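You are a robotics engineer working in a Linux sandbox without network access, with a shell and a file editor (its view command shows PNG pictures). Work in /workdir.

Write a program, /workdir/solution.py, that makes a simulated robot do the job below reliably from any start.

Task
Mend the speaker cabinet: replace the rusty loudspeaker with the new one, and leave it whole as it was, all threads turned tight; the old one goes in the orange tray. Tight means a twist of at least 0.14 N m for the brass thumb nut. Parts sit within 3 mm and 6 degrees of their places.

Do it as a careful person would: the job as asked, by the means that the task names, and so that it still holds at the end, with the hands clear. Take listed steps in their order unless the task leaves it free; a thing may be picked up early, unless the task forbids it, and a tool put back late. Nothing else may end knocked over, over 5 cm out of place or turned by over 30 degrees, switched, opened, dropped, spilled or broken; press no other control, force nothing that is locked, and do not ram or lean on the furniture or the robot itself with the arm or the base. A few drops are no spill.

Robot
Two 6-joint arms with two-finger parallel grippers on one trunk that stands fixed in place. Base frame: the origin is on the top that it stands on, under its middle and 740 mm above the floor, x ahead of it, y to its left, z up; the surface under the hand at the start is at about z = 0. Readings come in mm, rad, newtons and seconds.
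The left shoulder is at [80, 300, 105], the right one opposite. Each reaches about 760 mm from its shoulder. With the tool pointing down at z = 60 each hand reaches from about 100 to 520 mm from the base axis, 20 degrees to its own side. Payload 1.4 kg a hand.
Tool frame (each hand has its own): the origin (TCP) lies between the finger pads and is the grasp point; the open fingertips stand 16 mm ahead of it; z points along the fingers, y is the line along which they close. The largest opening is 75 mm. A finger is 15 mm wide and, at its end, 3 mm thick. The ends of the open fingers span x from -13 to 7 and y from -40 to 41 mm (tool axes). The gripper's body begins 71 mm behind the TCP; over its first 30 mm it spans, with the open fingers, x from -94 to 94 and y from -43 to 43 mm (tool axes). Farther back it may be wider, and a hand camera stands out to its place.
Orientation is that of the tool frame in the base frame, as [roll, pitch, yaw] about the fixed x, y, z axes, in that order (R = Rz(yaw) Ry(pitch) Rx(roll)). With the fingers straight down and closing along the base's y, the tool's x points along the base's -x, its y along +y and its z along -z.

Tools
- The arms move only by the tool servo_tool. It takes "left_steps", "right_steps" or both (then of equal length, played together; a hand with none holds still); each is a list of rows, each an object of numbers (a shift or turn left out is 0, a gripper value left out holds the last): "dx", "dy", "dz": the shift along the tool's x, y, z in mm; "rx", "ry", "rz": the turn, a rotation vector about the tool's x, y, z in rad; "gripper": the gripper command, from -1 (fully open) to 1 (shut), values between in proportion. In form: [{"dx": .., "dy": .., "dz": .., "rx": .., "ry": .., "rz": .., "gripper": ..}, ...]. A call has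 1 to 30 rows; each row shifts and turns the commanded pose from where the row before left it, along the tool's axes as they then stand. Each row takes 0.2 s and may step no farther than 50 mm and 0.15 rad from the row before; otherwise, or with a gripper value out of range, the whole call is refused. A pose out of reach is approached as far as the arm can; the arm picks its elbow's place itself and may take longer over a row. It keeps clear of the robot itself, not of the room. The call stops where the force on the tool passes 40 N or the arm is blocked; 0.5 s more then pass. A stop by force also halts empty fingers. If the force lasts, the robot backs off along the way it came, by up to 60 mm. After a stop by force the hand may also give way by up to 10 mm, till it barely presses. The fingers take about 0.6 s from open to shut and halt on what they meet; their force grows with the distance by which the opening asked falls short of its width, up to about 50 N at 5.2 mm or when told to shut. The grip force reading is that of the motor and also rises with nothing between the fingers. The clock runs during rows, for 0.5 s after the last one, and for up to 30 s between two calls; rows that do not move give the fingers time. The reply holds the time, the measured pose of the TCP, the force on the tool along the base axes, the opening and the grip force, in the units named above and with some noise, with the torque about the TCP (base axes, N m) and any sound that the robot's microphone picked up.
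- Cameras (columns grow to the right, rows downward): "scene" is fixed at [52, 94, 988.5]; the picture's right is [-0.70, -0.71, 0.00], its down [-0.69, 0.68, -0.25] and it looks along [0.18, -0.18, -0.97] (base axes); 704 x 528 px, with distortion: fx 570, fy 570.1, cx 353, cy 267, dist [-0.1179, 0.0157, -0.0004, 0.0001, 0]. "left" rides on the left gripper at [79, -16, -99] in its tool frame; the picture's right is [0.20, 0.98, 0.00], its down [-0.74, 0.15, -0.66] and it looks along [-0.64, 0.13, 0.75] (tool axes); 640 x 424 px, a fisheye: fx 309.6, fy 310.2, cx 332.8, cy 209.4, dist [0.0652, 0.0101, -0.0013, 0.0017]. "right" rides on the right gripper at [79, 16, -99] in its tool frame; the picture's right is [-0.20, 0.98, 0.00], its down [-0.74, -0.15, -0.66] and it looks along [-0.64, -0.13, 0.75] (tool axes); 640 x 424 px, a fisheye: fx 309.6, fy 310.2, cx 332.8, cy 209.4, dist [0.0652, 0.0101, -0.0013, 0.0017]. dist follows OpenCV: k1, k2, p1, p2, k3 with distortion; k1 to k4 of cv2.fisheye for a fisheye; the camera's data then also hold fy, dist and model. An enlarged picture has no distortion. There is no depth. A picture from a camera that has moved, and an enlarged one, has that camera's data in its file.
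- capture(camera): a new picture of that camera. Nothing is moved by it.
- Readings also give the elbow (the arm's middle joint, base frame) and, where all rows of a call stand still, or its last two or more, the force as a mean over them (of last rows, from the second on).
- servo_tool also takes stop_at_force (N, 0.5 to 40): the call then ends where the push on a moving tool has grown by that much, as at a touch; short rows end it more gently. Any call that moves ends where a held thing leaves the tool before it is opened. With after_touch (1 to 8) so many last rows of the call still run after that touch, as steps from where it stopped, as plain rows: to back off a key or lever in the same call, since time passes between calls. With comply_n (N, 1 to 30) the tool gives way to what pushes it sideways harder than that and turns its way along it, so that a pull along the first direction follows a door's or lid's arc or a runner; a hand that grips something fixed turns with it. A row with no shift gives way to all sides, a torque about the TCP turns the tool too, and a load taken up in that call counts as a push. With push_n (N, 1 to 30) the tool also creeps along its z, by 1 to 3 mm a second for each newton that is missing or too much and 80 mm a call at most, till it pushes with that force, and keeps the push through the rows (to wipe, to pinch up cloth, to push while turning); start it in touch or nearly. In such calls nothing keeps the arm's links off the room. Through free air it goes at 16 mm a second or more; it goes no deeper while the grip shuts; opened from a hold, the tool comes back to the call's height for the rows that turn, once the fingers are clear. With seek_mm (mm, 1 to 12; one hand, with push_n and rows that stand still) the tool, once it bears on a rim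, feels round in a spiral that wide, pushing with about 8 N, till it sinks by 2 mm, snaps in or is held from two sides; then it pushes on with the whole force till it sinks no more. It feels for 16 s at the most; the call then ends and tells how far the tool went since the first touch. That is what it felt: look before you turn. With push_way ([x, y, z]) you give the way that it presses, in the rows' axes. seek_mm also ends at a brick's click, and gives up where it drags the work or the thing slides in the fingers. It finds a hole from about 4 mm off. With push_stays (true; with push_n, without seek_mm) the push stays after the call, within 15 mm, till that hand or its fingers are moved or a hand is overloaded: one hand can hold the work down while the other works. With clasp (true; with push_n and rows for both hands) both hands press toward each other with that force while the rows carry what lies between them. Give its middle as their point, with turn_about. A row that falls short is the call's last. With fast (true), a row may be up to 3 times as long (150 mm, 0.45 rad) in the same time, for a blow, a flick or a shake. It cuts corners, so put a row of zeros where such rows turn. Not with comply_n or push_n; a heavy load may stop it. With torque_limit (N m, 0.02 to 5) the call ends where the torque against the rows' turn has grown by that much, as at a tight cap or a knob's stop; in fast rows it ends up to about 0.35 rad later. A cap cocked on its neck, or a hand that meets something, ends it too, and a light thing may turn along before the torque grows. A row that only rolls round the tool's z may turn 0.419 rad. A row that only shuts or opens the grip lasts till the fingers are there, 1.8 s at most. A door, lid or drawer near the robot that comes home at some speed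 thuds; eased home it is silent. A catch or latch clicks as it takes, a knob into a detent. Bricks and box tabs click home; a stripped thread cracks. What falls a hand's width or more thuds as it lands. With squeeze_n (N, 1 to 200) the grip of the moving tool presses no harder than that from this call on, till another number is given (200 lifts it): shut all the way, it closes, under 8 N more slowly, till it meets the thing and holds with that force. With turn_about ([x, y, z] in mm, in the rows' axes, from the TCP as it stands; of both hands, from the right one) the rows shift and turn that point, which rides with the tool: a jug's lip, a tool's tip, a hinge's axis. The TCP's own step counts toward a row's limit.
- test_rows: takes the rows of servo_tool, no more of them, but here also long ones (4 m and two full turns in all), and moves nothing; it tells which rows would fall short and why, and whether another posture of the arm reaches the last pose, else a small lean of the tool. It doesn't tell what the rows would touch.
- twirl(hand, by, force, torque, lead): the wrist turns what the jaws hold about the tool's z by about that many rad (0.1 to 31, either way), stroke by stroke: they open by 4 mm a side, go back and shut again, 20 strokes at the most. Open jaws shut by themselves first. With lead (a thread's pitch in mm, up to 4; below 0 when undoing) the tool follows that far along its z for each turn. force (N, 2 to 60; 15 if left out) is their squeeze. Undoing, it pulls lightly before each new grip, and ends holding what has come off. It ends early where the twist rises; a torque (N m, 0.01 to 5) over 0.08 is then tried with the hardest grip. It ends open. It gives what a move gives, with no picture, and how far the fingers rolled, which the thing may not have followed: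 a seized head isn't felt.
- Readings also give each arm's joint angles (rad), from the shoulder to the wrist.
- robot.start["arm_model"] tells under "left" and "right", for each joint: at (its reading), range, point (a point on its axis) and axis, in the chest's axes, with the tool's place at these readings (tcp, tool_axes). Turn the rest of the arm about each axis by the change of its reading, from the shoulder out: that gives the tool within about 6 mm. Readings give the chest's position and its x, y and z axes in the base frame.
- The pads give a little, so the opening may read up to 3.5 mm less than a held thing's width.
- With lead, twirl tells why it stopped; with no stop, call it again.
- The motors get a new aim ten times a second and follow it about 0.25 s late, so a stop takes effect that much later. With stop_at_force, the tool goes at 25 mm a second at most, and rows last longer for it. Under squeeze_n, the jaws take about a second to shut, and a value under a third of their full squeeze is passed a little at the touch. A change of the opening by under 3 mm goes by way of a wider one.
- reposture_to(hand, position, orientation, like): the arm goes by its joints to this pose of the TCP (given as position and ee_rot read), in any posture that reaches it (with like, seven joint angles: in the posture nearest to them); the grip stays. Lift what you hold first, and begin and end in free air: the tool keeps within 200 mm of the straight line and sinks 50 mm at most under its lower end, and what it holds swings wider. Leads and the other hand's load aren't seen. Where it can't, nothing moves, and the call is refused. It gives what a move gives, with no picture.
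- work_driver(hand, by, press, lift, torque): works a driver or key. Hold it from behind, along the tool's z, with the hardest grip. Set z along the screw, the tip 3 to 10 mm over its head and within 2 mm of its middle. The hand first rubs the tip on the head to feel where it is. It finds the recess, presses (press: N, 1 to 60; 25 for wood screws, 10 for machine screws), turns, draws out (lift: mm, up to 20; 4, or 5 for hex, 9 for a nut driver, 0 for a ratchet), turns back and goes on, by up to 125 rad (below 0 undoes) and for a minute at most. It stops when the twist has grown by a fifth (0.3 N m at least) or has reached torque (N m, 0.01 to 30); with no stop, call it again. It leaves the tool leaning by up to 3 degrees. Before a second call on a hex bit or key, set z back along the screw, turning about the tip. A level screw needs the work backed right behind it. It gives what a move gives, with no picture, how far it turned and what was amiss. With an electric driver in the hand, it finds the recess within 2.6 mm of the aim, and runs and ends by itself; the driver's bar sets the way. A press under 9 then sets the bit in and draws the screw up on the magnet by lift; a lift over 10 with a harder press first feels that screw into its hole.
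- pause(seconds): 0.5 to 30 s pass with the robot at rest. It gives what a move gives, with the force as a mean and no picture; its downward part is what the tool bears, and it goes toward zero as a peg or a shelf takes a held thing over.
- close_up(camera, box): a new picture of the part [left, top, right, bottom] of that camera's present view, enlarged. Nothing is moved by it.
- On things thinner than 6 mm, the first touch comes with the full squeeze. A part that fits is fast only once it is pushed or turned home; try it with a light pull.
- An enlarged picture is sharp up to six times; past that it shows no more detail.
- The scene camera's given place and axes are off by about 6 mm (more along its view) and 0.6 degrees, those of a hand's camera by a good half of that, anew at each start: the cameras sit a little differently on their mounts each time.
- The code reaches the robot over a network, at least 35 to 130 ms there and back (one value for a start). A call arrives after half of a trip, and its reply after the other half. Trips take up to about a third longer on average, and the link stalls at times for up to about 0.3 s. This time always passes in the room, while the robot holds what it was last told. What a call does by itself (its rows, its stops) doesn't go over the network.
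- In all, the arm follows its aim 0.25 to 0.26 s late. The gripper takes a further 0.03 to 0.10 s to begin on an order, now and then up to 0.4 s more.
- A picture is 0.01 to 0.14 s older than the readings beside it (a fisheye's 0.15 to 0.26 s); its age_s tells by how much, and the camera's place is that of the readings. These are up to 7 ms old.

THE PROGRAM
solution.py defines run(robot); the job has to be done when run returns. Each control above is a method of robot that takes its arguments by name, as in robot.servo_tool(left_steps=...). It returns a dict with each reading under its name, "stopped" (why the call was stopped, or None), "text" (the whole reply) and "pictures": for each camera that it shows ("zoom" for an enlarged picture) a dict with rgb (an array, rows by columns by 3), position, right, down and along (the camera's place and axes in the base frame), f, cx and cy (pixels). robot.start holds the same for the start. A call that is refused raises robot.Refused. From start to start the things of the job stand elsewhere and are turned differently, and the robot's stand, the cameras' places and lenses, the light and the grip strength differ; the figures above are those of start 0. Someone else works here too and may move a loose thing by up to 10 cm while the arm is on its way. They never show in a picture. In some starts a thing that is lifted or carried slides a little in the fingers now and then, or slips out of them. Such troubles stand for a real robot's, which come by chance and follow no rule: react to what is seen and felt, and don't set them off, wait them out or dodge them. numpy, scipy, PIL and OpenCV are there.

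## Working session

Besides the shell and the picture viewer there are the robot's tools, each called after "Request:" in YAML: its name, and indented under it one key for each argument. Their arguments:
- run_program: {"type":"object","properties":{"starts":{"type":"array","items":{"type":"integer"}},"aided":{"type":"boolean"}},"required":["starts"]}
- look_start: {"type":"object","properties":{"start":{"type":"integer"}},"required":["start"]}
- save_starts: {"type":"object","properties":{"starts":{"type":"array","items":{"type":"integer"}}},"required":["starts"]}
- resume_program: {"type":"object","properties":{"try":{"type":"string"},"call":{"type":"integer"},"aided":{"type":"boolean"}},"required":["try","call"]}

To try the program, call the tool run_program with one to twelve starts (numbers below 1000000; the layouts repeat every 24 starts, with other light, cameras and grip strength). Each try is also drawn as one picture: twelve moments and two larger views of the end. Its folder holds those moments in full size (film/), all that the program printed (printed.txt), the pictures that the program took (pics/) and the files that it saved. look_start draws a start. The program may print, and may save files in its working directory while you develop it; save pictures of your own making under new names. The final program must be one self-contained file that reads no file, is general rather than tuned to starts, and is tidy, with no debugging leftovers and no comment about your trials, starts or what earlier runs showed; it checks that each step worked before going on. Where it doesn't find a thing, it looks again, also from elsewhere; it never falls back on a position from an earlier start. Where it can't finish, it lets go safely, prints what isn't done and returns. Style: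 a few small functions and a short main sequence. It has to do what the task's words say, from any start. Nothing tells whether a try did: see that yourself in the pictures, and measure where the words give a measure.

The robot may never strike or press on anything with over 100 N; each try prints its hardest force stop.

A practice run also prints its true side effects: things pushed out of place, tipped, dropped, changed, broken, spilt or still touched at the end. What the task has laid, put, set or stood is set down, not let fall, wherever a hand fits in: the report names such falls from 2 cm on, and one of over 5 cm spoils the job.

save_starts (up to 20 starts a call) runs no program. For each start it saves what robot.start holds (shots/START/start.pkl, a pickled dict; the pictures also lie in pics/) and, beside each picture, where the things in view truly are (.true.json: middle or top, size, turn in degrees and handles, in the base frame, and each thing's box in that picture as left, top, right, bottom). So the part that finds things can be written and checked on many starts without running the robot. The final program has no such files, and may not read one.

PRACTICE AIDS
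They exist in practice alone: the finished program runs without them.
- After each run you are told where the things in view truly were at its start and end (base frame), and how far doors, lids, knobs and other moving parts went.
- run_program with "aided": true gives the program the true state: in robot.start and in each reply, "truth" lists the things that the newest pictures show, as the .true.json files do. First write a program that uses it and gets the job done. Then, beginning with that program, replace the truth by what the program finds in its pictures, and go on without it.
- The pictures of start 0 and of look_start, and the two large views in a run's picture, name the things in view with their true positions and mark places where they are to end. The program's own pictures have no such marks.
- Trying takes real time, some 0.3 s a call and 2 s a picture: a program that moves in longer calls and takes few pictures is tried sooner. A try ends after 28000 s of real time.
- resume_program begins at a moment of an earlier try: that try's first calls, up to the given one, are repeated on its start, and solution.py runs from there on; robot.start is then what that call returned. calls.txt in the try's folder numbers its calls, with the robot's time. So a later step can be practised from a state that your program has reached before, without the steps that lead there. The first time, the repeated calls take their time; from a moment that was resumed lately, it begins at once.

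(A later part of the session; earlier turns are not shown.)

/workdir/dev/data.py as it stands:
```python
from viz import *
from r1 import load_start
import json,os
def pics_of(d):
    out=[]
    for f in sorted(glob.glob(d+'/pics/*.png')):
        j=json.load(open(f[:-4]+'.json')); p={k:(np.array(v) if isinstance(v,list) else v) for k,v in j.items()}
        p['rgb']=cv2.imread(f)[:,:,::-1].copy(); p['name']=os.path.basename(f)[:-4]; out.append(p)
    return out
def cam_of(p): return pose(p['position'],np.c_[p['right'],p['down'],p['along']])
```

```bash
cd /workdir/dev; grep -A40 "===== bring bar" ../runs/024_start19/trace.txt | sed -n '26,36p' | cut -c1-200; python3 fv.py 024_start20 168:1,174,176:0,178:1,182:1,188,192:1,198 240 40 >/dev/null; cp ../v/b.png /tmp/a.png; python3 fv.py 024_start4 417:0,424:0,421:0 640 > /dev/null; python3 -c "
import cv2,numpy as np
cv2.imwrite('/workdir/v/b.png',np.vstack([cv2.imread('/tmp/a.png'),cv2.imread('/workdir/v/b.png')]))"
```

```text
 637.4  501   lower [ 0.  -0.3 21.9]0.2 [ 0.2 -0.3 18.5]1.2 [ 0.9  0.6 14.7]0.2 [ 0.4  0.3 13.3]0.1 [-0.3  0.7  9.3]0.2 [-0.  -0.3  7.5]0.5 [-0.1  0.3  3.2]1.0 [-0.  -0.5  0.5]1.8 [ 0.1 -0.8 -0.6]9.7
 637.4  502   < spot cabinet  = True [0.82] [ 273.8 -287.3   -0.6  -92.6] true [272.0, -292.0, 36.0] -93.0 tilt 0
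 637.4  502   > let_go
 641.7  506  < spot cabinet  = True [0.69] [ 273.3 -287.     0.3  -92.6] true [272.0, -292.0, 36.0] -93.0 tilt 0
 641.7  507  < spot bar  = True [0.86] [ 272.8 -291.9   50.   -92.5] true [272.0, -292.0, 54.0] -93.0 tilt 0
 643.3  508  > find bar
 648.2  510   < travel [ 272.8 -291.9  115.  -177.8] = None [ 0.44 -1.13 -0.07] 
 648.2  511   < spot cabinet  0 = True [0.9] [ 273.3 -292.6    0.3  -92.7] true [272.0, -292.0, 36.0] -93.0 tilt 0
 648.2  511   < spot bar  150 = True [0.84] [ 272.6 -293.5   49.8  -92.6] true [272.0, -292.0, 54.0] -93.0 tilt 0
 648.2  511  ===== put_on nut -60.0
 648.2  511  > find nut
```

View /workdir/v/b.png

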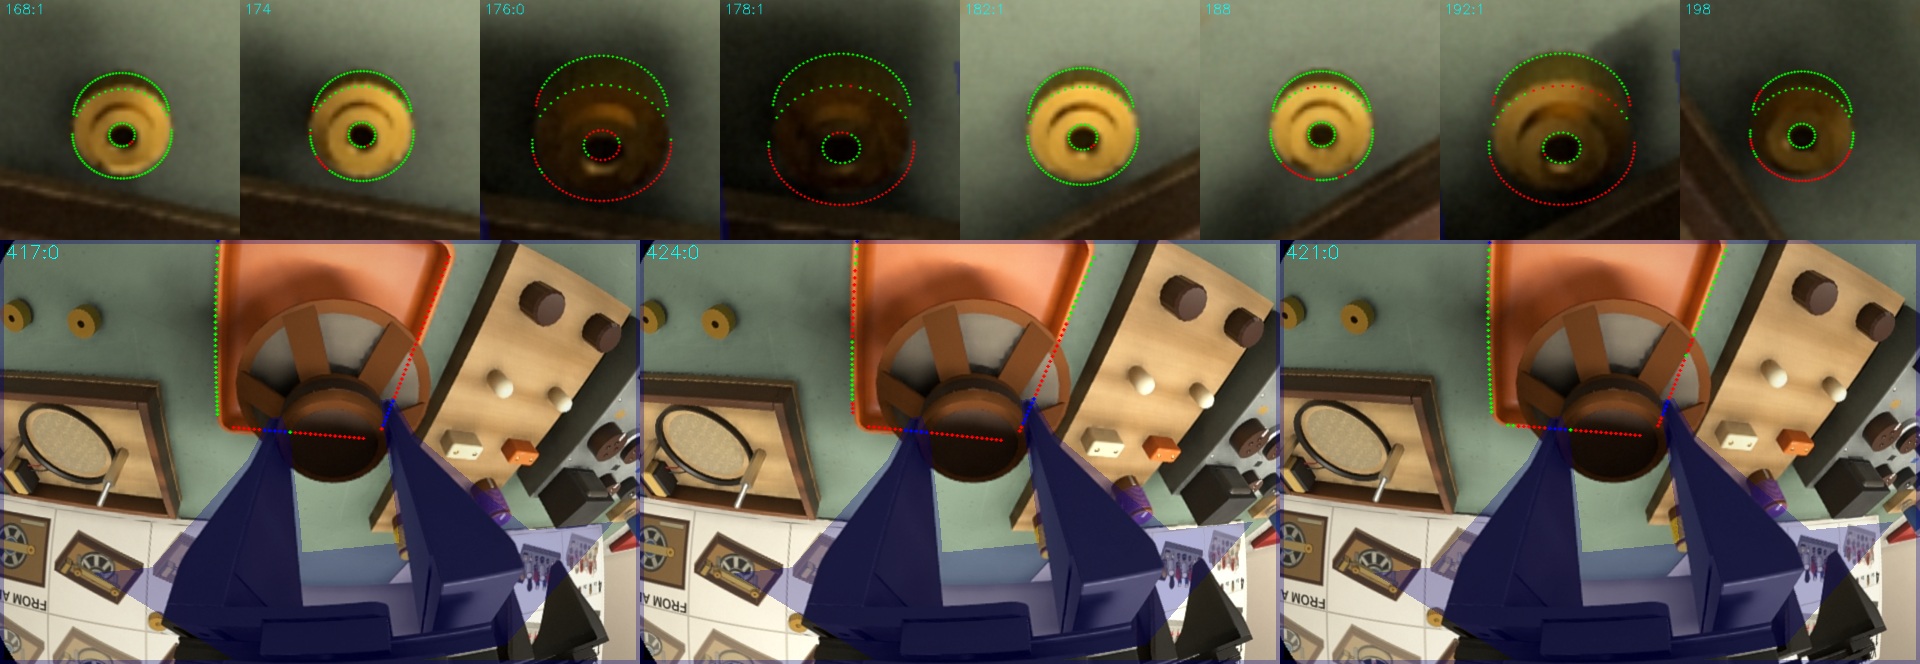

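```bash
cd /workdir/dev; ls; wc -l core.py job.py hook.py; cat core.py
```

```text
S.pkl
core.py
core_v1.py
core_v2.py
data.py
dbg.py
e1.py
e2.py
e3.py
e4.py
e5.py
e6.py
e7.py
e8.py
e9.py
fing.npy
fit0.py
fv.py
hook.py
job.py
job_v1.py
job_v2.py
lib0.py
logs.py
m1.py
m2.py
m3.py
mk
o1.py
o2.py
o3.py
o4.py
o5.py
o6.py
o7.py
o8.py
off.py
r1.py
s1.py
s2.py
show.py
t1.py
t10.py
t11.py
t2.py
t3.py
t4.py
t5.py
t6.py
t7.py
t8.py
t9.py
viz.py
  486 core.py
  598 job.py
  100 hook.py
 1184 total
"""Swap the loudspeaker of a speaker cabinet with the right arm, guided by its hand camera."""
from dataclasses import dataclass
from typing import Callable

import cv2
import numpy as np
from scipy.ndimage import gaussian_filter1d
from scipy.optimize import least_squares
from scipy.spatial.transform import Rotation

UP = np.array([0.0, 0.0, 1.0])
TIP = 14.5
MOUNT_AXES = [[-0.20265, -0.73818, -0.64344], [0.97925, -0.15268, -0.13326], [0.00013, -0.6571, 0.7538]]
MOUNT_PLACE = [79.0, 16.0, -99.4]
BRIGHT, RED, BRASS, BLUE, EITHER = range(5)
ANY_COLOUR = np.float32([1, 0.6, 0, 0.6])
CELL = 4.0
TABLE = np.moveaxis(np.mgrid[0:560:CELL, -800:240:CELL, 0:1], 0, -1)[:, :, 0]


class Trouble(Exception):
    """The job can't go on."""


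class Upset(Trouble):
    """Something slipped, moved or didn't fit: the step has to be begun again."""


# ---------------------------------------------------------------- poses

def pose(place=(0, 0, 0), turn=(0, 0, 0)):
    T = np.eye(4)
    turn = np.asarray(turn, float)
    T[:3, :3] = cv2.Rodrigues(turn)[0] if turn.ndim == 1 else Rotation.from_matrix(turn).as_matrix()
    T[:3, 3] = place
    return T


def inverse(T):
    out = np.eye(4)
    out[:3, :3] = T[:3, :3].T
    out[:3, 3] = -T[:3, :3].T @ T[:3, 3]
    return out


def apply(T, points):
    return np.asarray(points) @ T[:3, :3].T + T[:3, 3]


def turn_of(T):
    return Rotation.from_matrix(T[:3, :3]).as_rotvec()


def yaw_of(T):
    return np.arctan2(T[1, 0], T[0, 0])


def gap(A, B):
    """Shift and turn, in the outer axes, that take pose A to pose B."""
    return np.r_[B[:3, 3] - A[:3, 3], turn_of(B @ inverse(A))]


def flat(place, yaw=0.0):
    return pose(place, yaw * UP)


def hanging(place, yaw=0.0, lean=0.0):
    """Hand pose with the fingers down; at yaw 0 the camera is on the robot's side."""
    return flat(place, yaw) @ pose(turn=(0, np.pi - lean, 0))


def raised(T, height):
    return pose(height * UP) @ T


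def between(A, B, stride):
    """Evenly spaced poses on the straight way from A to B."""
    way = gap(A, B)
    count = int(np.ceil(max(np.linalg.norm(way[:3]) / stride, np.linalg.norm(way[3:]) / 0.135, 1)))
    return [pose(A[:3, 3] + s * way[:3], s * way[3:]) @ pose(turn=A[:3, :3]) for s in np.arange(1, count + 1) / count]


def wrap(angle, period=2 * np.pi):
    return (angle + period / 2) % period - period / 2


# ---------------------------------------------------------------- outlines
# An outline has one row per sample: point, tangent, and the colour channel that rises to the tangent's left.

def line(a, b, channel, n):
    a, b = np.array(a, float), np.array(b, float)
    share = (np.arange(n)[:, None] + 0.5) / n
    return np.c_[a + (b - a) * share, np.tile((b - a) / np.linalg.norm(b - a), (n, 1)), np.full(n, channel)]


def circle(centre, radius, channel, n, sense=1):
    angle = (np.arange(n) + 0.5) * 2 * np.pi / n
    out = np.c_[np.cos(angle), np.sin(angle), 0 * angle]
    return np.c_[centre + radius * out, sense * np.cross(UP, out), np.full(n, channel)]


def drum(eye, centre, radius, bottom, top, channel, n, sense=1):
    """Silhouette of an upright cylinder."""
    rows = circle((*centre, top), radius, channel, n, sense)
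    rows[(rows[:, :2] - centre) @ (eye[:2] - centre) > radius ** 2, 2] = bottom
    return rows


def cabinet_outline(eye):
    parts = [drum(eye, (0, 0), 51.57, 12.1, 16.7, BRIGHT, 72, -1)]
    for out, far, half in (((1, 0, 0), 105, 75), ((0, 1, 0), 75, 105), ((-1, 0, 0), 105, 75), ((0, -1, 0), 75, 105)):
        out = np.array(out, float)
        along, side = np.cross(UP, out), eye @ out

        def rounded(axis, radius):
            sight = np.array([axis - side, 30.64 - eye[2]])
            sight *= radius / np.linalg.norm(sight)
            return (axis - sight[1]) * out + (30.64 + sight[0]) * UP

        if side < far:
            mid = rounded(far - 1.36, 1.36)
            parts.append(line(mid - along * (half - 4), mid + along * (half - 4), RED, half // 2))
        mid = (far - 7.95) * out + 12.1 * UP if side < far - 8 else rounded(far - 6.59, -1.36)
        parts.append(line(mid - along * (half - 16), mid + along * (half - 16), BRIGHT, half // 4))
    label = [(-90, -63.55, 12.1), (-20, -63.55, 12.1), (-20, -54.5, 12.1), (-90, -54.5, 12.1)]
    parts += [line(label[i], label[(i + 1) % 4], BRIGHT, (14, 3)[i % 2]) for i in range(4) if i or eye[1] > -75]
    return np.vstack(parts)


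def nut_outline(eye):
    top = circle((0, 0, 13), 10.87, EITHER, 48)
    return np.vstack([drum(eye, (0, 0), 10.87, 3.75, 13, BRASS, 96), top[top[:, :2] @ eye[:2] > 350], circle((0, 0, 13), 2.8, EITHER, 24)])


def bar_outline(eye):
    parts = [circle((x, 0, 9), 4, EITHER, 24) for x in (-60, 60)]
    corners = np.array([(-68, -10), (68, -10), (71, -7), (71, 7), (68, 10), (-68, 10), (-71, 7), (-71, -7)])
    for a, b, n in zip(corners, np.roll(corners, -1, 0), (30, 3, 12, 3) * 2):
        z = 0 if (eye[:2] - a) @ (b[1] - a[1], a[0] - b[0]) > 0 else 9
        parts.append(line((*a, z), (*b, z), EITHER, n))
    return np.vstack(parts)


def speaker_outline(eye, disc=EITHER):
    flange = np.vstack([drum(eye, (0, 0), 46, 0, 2.5, EITHER, 96), circle((0, 0, 5), 39.6, EITHER, 24)])
    passing = flange[:, :2] + (eye[:2] - flange[:, :2]) * 36 / max(eye[2], 60)
    magnet = np.vstack([circle((0, 0, z), 21.7, EITHER, 40) for z in (33.2, 36.3)])
    facing = magnet[:, :2] @ eye[:2] > 1000
    return np.vstack([circle((0, 0, 38), 17, disc, 48), magnet[facing == (magnet[:, 2] < 35)], flange[np.hypot(*passing.T) > 24]])


def new_speaker_outline(eye):
    return speaker_outline(eye, BLUE)


def tray_outline(eye):
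    parts = []
    for out, far, half in (((1, 0, 0), 64, 70), ((0, 1, 0), 80, 54), ((-1, 0, 0), 64, 70), ((0, -1, 0), 80, 54)):
        out = np.array(out, float)
        mid = far * out + 24 * UP if eye @ out < far + 0.15 * eye[2] else (far - 4) * out
        parts.append(line(mid - np.cross(UP, out) * half, mid + np.cross(UP, out) * half, RED, half // 2))
    return np.vstack(parts)


def finger_outline(eye):
    edges = [((5.35, -37.5, 14.5), (-3.85, -37.5, 14.5)), ((-5.68, -37.52, 14.02), (-24.35, -38.19, -4.59)),
             ((7.11, -43.34, -7.65), (5.68, -41.05, 13.93)), ((7.98, -46.41, -20.9), (7.74, -45.21, -17.27)),
             ((-3.19, 37.5, 14.32), (5.59, 37.5, 14.48)), ((-25.36, 38.25, -6.11), (-5.32, 37.52, 14.12)),
             ((5.7, 41.05, 13.64), (7.28, 44.25, -10.18)), ((7.56, 45.01, -14.53), (7.83, 46.42, -18.56))]
    return np.vstack([line(a, b, BRIGHT, 14) for a, b in edges])


def hand_hulls(opening):
    """Convex pieces, in the hand's frame, that cover the fingers and the gripper's body."""
    hulls = [[(x, y, -60) for x in (14, -95) for y in np.linspace(-70, 70, 8)]]
    for side in (-1, 1):
        tip = [(x, y, TIP + 1) for x in (6.5, -5) for y in (-0.6, 4.4)]
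        waist = [(x, y, -12) for x in (8.5, -31) for y in (-0.6, 8)]
        root = [(x, y, -60) for x in (12, -60) for y in (-0.6, 30)]
        hulls += [[(x, side * (y + opening / 2), z) for x, y, z in part] for part in (tip + waist, waist + root)]
    return hulls


# ---------------------------------------------------------------- pictures

def project(pic, points):
    x, y, z = np.moveaxis(points, -1, 0)
    if pic.get("model") == "fisheye":
        r = np.hypot(x, y) + 1e-9
        angle = np.arctan2(r, z)
        scale = angle * np.polyval([*pic["dist"][::-1], 1], angle ** 2) / r
    else:
        scale = 1 / np.maximum(z, 1.0)
        if "dist" in pic:
            k = pic["dist"]
            scale = scale * np.polyval([k[4], k[1], k[0], 1], np.minimum((x * x + y * y) * scale ** 2, 1.0))
    return np.stack([pic["cx"] + pic["f"] * x * scale, pic["cy"] + pic.get("fy", pic["f"]) * y * scale], -1)


def sample(image, pixels):
    pixels = pixels.astype(np.float32)
    return cv2.remap(image, pixels[..., 0], pixels[..., 1], cv2.INTER_LINEAR)


class View:
    """A picture, its camera's pose, and a mask of what isn't hidden."""

    def __init__(self, pic, camera):
        self.pic, self.camera = pic, camera
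        red, green, blue = np.moveaxis(pic["rgb"].astype(np.float32), -1, 0)
        brass = 150 * (red + green - 2 * blue) / (red + green + 16)
        self.channels = np.dstack([(red + green + blue) / 3, 2 * (red - green), brass, blue - red])
        self.clear = np.zeros(red.shape, np.uint8)
        self.clear[4:-4, 4:-4] = 1

    def pixels(self, points, frame=np.eye(4)):
        return project(self.pic, apply(inverse(self.camera) @ frame, points))

    def hide(self, frame, hulls):
        for hull in hulls:
            corners = np.clip(self.pixels(np.array(hull, float), frame), -5000, 5000)
            cv2.fillConvexPoly(self.clear, cv2.convexHull(np.int32(corners)), 0)
        return self

    def edges(self, frame, outline, reach):
        """For each sample: the best edge within `reach` pixels, its normal, its weight, and whether it is in view."""
        at = self.pixels(outline[:, :3], frame)
        along = self.pixels(outline[:, :3] + 0.1 * outline[:, 3:6], frame) - at
        along /= np.linalg.norm(along, axis=1, keepdims=True) + 1e-12
        normal = along[:, ::-1] * (1, -1)
        step = 1.0 if reach > 5 else 0.5
        offsets = np.arange(-reach - 2, reach + 2.1, step)
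        grid = at[:, None] + offsets[:, None] * normal[:, None]
        values = sum(sample(self.channels, grid + k * along[:, None]) for k in range(-2, 3)) / 5
        rows, channel = np.arange(len(at)), outline[:, 6:].astype(int)
        slopes = gaussian_filter1d(values, (0.8 if reach < 8 else 1.3) / step, axis=1, order=1) / step
        slope = np.where(channel == EITHER, np.linalg.norm(slopes * ANY_COLOUR, axis=2), slopes[rows, :, channel[:, 0] % EITHER])
        contrast = slope / np.where(channel == BRASS, 70, gaussian_filter1d(values[..., BRIGHT], 2 / step) + 15)
        peak = (slope >= np.roll(slope, -1, 1)) & (slope > np.roll(slope, 1, 1)) & (abs(offsets) <= reach)
        peak &= sample(self.clear, grid) > 0
        merit = np.where(peak, (np.minimum(contrast, 0.12) + 0.1 * contrast) * np.exp(-0.5 * (offsets / reach) ** 2), -1)
        best = np.clip(merit.argmax(1), 1, len(offsets) - 2)
        a, b, c = (slope[rows, best + k] for k in (-1, 0, 1))
        offset = offsets[best] + step * np.clip(0.5 * (a - c) / np.minimum(a - 2 * b + c, -1e-6), -1, 1)
        shown = sample(self.clear, at[:, None])[:, 0] > 0
        weight = shown * peak[rows, best] * np.clip((contrast[rows, best] - 0.02) / 0.04, 0, 1)
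        return at + offset[:, None] * normal, normal, weight, shown

    def candidates(self, outline, centre, span, yaws, cell):
        """Poses within `span` of a place, level with it, whose outlines match the picture best."""
        frames = [flat(centre, yaw) for yaw in yaws]
        shapes = [outline(apply(inverse(frame), self.camera[:3, 3])) for frame in frames]
        n = int(span / cell)
        rim = int(np.hypot(*shapes[0][:, :2].T).max() / cell) + 2
        ticks = np.arange(-n - rim, n + rim + 1) * cell
        plane = np.dstack([*np.meshgrid(ticks, ticks, indexing="ij"), np.zeros((len(ticks),) * 2)]) + centre
        layers, scores = {}, []

        def layer(level, channel):
            if (level, channel) not in layers:
                at = self.pixels(plane + level * UP)
                image, shown = cv2.GaussianBlur(sample(self.channels, at), (0, 0), 1), cv2.erode(sample(self.clear, at), None)
                scale = 0.06 * (70 if channel == BRASS else image[..., BRIGHT] + 15)
                slopes = np.array(np.gradient(image, axis=(0, 1))) * (shown / scale)[..., None]
                strongest = np.argmax(np.hypot(*slopes) * (ANY_COLOUR if channel == EITHER else np.eye(4)[channel]), -1)
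                layers[level, channel] = [*np.take_along_axis(slopes, strongest[None, ..., None], -1)[..., 0], shown]
            return layers[level, channel]

        for frame, shape in zip(frames, shapes):
            shape = shape[::len(shape) // 70 + 1]
            total, count = np.zeros((2, 2 * n + 1, 2 * n + 1), np.float32)
            for point, along, channel in zip(shape[:, :3] @ frame[:3, :3].T, shape[:, 3:6] @ frame[:3, :3].T, shape[:, 6]):
                (i, j), (tx, ty) = np.int32(np.round(point[:2] / cell)) + rim, map(float, along[:2])
                gx, gy, shown = (part[i:i + 2 * n + 1, j:j + 2 * n + 1] for part in layer(round(point[2] / 2) * 2, int(channel)))
                across = gy * tx - gx * ty
                total += np.clip((abs(across) if channel == EITHER else across) - 1.5 * abs(gx * tx + gy * ty), 0, 1)
                count += shown
            scores.append(total / np.maximum(count, 0.6 * len(shape)))
        best, turn, found = np.max(scores, 0), np.argmax(scores, 0), []
        for _ in range(4):
            i, j = np.unravel_index(best.argmax(), best.shape)
            found.append((flat(plane[i + rim, j + rim], yaws[turn[i, j]]), best[i, j]))
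            best[max(i - 5, 0):i + 6, max(j - 5, 0):j + 6] = 0
        return found

    def tints(self):
        """The tint of each cell of TABLE, and which cells are in view."""
        at = self.pixels(TABLE)
        logs = np.log(sample(cv2.GaussianBlur(self.pic["rgb"], (0, 0), 1), at) + np.float32(4))
        return logs[..., 1:2] - logs[..., ::2], (sample(self.clear, at) > 0) & (apply(inverse(self.camera), TABLE)[..., 2] > 0)

    def spoke_turn(self, frame):
        """How far a speaker's six spokes are turned from its frame's x."""
        ring = circle((0, 0, 12), 33, BRIGHT, 120)[:, :3]
        facing = np.maximum(ring[:, :2] @ apply(inverse(frame), self.camera[:3, 3])[:2], 0)
        light = np.log(sample(self.channels, self.pixels(ring, frame)[None])[0, :, BRIGHT] + 10)
        spoke = facing * (light > np.mean(np.percentile(light[facing > 0], (15, 75))))
        return np.angle(spoke @ (ring[:, 0] + 1j * ring[:, 1]) ** 6) / 6


def fit(views, guess, outline, doubt, reach, axes=np.eye(4)):
    """Fit a thing's outline to the edges in the views. `doubt` is the guess's spread along and about `axes`.

    Returns the pose and the share of the visible outline that lies on an edge."""
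    x, prior = np.zeros(6), np.diag(1 / np.square(doubt))

    def placed(x):
        return guess @ axes @ pose(x[:3], x[3:]) @ inverse(axes)

    def misses(x):
        frame = placed(x)
        return np.concatenate([((v.pixels(o[:, :3], frame) - e[0]) * e[1]).sum(1) for v, o, e in zip(views, shapes, found)])

    for span in [s for s in (40, 28, 20, 14, 9, 6, 4, 3, 3) if s <= reach]:
        shapes = [outline(apply(inverse(placed(x)), v.camera[:3, 3])) for v in views]
        found = [v.edges(placed(x), o, span) for v, o in zip(views, shapes)]
        weight, shown = (np.concatenate([e[k] for e in found]) for k in (2, 3))
        miss = misses(x)
        slope = np.stack([(misses(x + d) - miss) * 1e4 for d in np.eye(6) * 1e-4], 1)
        for tolerance in (0.6, 0.35, 0.25, 0.2):
            w = weight / (1 + (miss / (span * tolerance)) ** 2) ** 2 / (0.3 * span) ** 2
            change = -np.linalg.solve(slope.T @ (slope * w[:, None]) + prior, slope.T @ (w * miss) + prior @ x)
            x, miss = x + change, miss + slope @ change
    near = abs(miss) < np.where(np.vstack(shapes)[:, 6] == BRASS, 2, 1.2)
    return placed(x), (weight * near).sum() / max(shown.sum(), 0.35 * len(shown))


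def search(views, guess, outline, doubt, reach, spread):
    """The best fit from a small grid of starting places."""
    starts = [guess @ pose((x, y, 0)) for x in (0, -spread, spread) for y in (0, -spread, spread)]
    return max((fit(views, start, outline, doubt, reach) for start in starts), key=lambda result: result[1])


# ---------------------------------------------------------------- the arm

class Arm:
    """The right arm, moved by where its fingers truly are rather than where they are read."""

    def __init__(self, robot):
        self.robot, self.reply = robot, robot.start
        model = robot.start["arm_model"]["right"]
        self.used = [i for i, axis in enumerate(model["axis"]) if any(axis)]
        chest = np.array(robot.start["chest position"])
        self.axes = np.array(model["axis"])[self.used]
        self.axes /= np.linalg.norm(self.axes, axis=1, keepdims=True)
        self.pivots = np.array(model["point"])[self.used] + chest
        self.home, self.limits = np.array(model["at"])[self.used], np.array(model["range"])[self.used]
        self.home_tool = pose(model["tcp"] + chest, np.transpose(model["tool_axes"]))
        self.wrist = [self.pivots[4] - 43 * self.axes[4] + a * self.axes[3] + b * UP for a in (-29, 29) for b in (-29, 29)]
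        self.errors = np.zeros(20)
        self.mount = pose(MOUNT_PLACE, MOUNT_AXES)

    def chain(self, joints):
        frames = [np.eye(4)]
        for axis, pivot, angle in zip(self.axes, self.pivots, joints - self.home):
            frames.append(frames[-1] @ pose(pivot, axis * angle) @ pose(-pivot))
        return frames[1:]

    def read_at(self, joints):
        return self.chain(joints)[-1] @ self.home_tool

    def bearing(self, place):
        return np.arctan2(*(place[:2] - self.pivots[0, :2])[::-1])

    def true_at(self, joints, errors=None):
        """The hand's pose with joint offsets, sag, and small errors of base and tool."""
        e = self.errors if errors is None else errors
        sag = np.r_[0, e[18:20] * (np.sin(joints[1]) - 0.3, np.sin(joints[1] + joints[2]) - 1), 0, 0, 0]
        return pose(e[6:9], e[9:12]) @ self.read_at(joints + e[:6] + sag) @ pose(e[12:15], e[15:18])

    def solve(self, target, model, joints=None):
        """Joint angles at which `model` gives the target, or None."""
        if joints is None:
            bearing = self.bearing(target[:, 3])
            joints = np.array([bearing, 0.3, 1.6, 1.25, 1.57, wrap(bearing + np.pi - yaw_of(target))])
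        for _ in range(25):
            here = model(joints)
            miss = gap(here, target)
            if abs(miss * (1, 1, 1, 300, 300, 300)).max() < 0.01:
                return joints
            frames = self.chain(joints)
            axes = np.array([f[:3, :3] @ a for f, a in zip(frames, self.axes)])
            arms = here[:3, 3] - np.array([apply(f, p) for f, p in zip(frames, self.pivots)])
            change = np.linalg.lstsq(np.c_[np.cross(axes, arms), axes].T, miss, rcond=None)[0]
            joints = joints + change / max(1, abs(change).max() / 0.4)
        return None

    def posture(self, target, joints):
        """Joint angles for a pose; where the wrist can't bend far enough, the hand leans outward instead."""
        bearing = self.bearing(target[:, 3])
        axis = np.array([np.sin(bearing), -np.cos(bearing), 0])
        for lean in np.arange(0, 0.7, 0.012):
            found = self.solve(pose(target[:3, 3], lean * axis) @ pose(turn=target[:3, :3]), self.true_at, joints)
            if found is not None and found[3] < self.limits[3, 1] - 0.015 and found[2] > 0.45:
                return found
        raise Trouble("a pose is out of reach")

    def slack(self, joints):
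        return min((joints - self.limits[:, 0]).min(), (self.limits[:, 1] - joints).min())

    def arc(self, start, end, stride=25.0, turn=0.13, lead=1.0):
        """Poses on the way round the arm's base; with `lead` under 1 the hand turns early, over 1 late."""
        def polar(T):
            bearing = self.bearing(T[:, 3])
            tilt = (flat((0, 0, 0), -bearing) @ T @ hanging((0, 0, 0)))[:3, :3]
            return np.r_[bearing, np.hypot(*(T[:2, 3] - self.pivots[0, :2])), T[2, 3], Rotation.from_matrix(tilt).as_euler("ZYX")]

        def along(share):
            state = a + (b - a) * np.repeat([share, share ** lead if lead >= 1 else 1 - (1 - share) ** (1 / lead)], 3)
            tilt = pose((state[1], 0, state[2]), Rotation.from_euler("ZYX", state[3:]).as_matrix())
            return flat((*self.pivots[0, :2], 0), state[0]) @ tilt @ hanging((0, 0, 0))

        a, b = polar(start), polar(end)
        length = np.linalg.norm((b - a)[:3] * (max(a[1], b[1]), 1, 1))
        angle = abs(b[0] - a[0]) + np.linalg.norm((b - a)[3:]) * max(lead, 1 / lead)
        count = int(max(length / stride, angle / turn)) + 1
        return [along(k / count) for k in range(1, count + 1)]

    def joints(self):
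        turn = Rotation.from_euler("xyz", self.reply["right_ee_rot"]).as_matrix()
        coarse = np.array(self.reply["right_joint angles"])[self.used]
        fine = self.solve(pose(self.reply["right_position"], turn), self.read_at, coarse)
        return coarse if fine is None else fine

    def hand(self):
        return self.true_at(self.joints())

    def opening(self):
        return self.reply["right_gripper_width"]

    def push(self):
        return self.reply["right_force"][2]

    def twist(self):
        return self.reply["right_moment"][2]

    def call(self, rows, **options):
        self.reply = self.robot.servo_tool(right_steps=rows, **options)
        return self.reply["stopped"]

    def follow(self, poses, **options):
        """Go through the poses, one a row; returns why the move was stopped, if it was."""
        joints, rows = self.joints(), []
        last = self.read_at(joints)
        for target in poses:
            joints = self.posture(target, joints)
            step = inverse(last) @ self.read_at(joints)
            rows.append(dict(zip(("dx", "dy", "dz", "rx", "ry", "rz"), map(float, np.r_[step[:3, 3], turn_of(step)]))))
            last = last @ step
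        for first in range(0, len(rows), 30):
            if self.call(rows[first:first + 30], **options):
                break
        return self.reply["stopped"]

    def move(self, target, stride=25.0, **options):
        return self.follow(between(self.hand(), target, stride), **options)

    def grip(self, opening, **options):
        self.call([{"gripper": float(np.clip(1 - opening / 37.5, -1, 1))}, {}], **options)

    def picture(self, box=None):
        if box is None:
            return self.robot.capture(camera="right")["pictures"]["right"]
        return self.robot.close_up(camera="right", box=[int(v) for v in box])["pictures"]["zoom"]

    def view(self, pic, joints):
        hand = self.true_at(joints)
        return View(pic, hand @ self.mount).hide(hand, hand_hulls(self.opening()))

    def calibrate(self, sightings, cabinet):
        """Fit the arm's errors to (joints, hand pose in the cabinet's frame) pairs.

        Returns the cabinet's pose and the largest miss in mm."""
        doubt = np.r_[0.01, 0.015, 0.02, 0.04, 0.04, 0.05, [30] * 3, [0.008] * 3, [1.5] * 3, [0.007] * 3, 0.02, 0.02]

        def misses(x):
            frame = flat((x[20], x[21], 0), x[22])
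            seen = [gap(self.true_at(q, x[:20]), frame @ hand) / np.r_[[0.5] * 3, [0.0025] * 3] for q, hand in sightings]
            anchor = gap(self.true_at(self.home, x[:20]), self.home_tool)[:3] / 5
            return np.r_[np.concatenate(seen), x[:20] / doubt, anchor]

        start = np.r_[self.errors, cabinet[:2, 3], yaw_of(cabinet)]
        x = least_squares(misses, start, x_scale=np.r_[doubt, 5, 5, 0.05], loss="soft_l1", f_scale=2, max_nfev=25).x
        self.errors, cabinet = x[:20], flat((x[20], x[21], 0), x[22])
        return cabinet, max(np.linalg.norm(gap(self.true_at(q), cabinet @ hand)[:3]) for q, hand in sightings)
```

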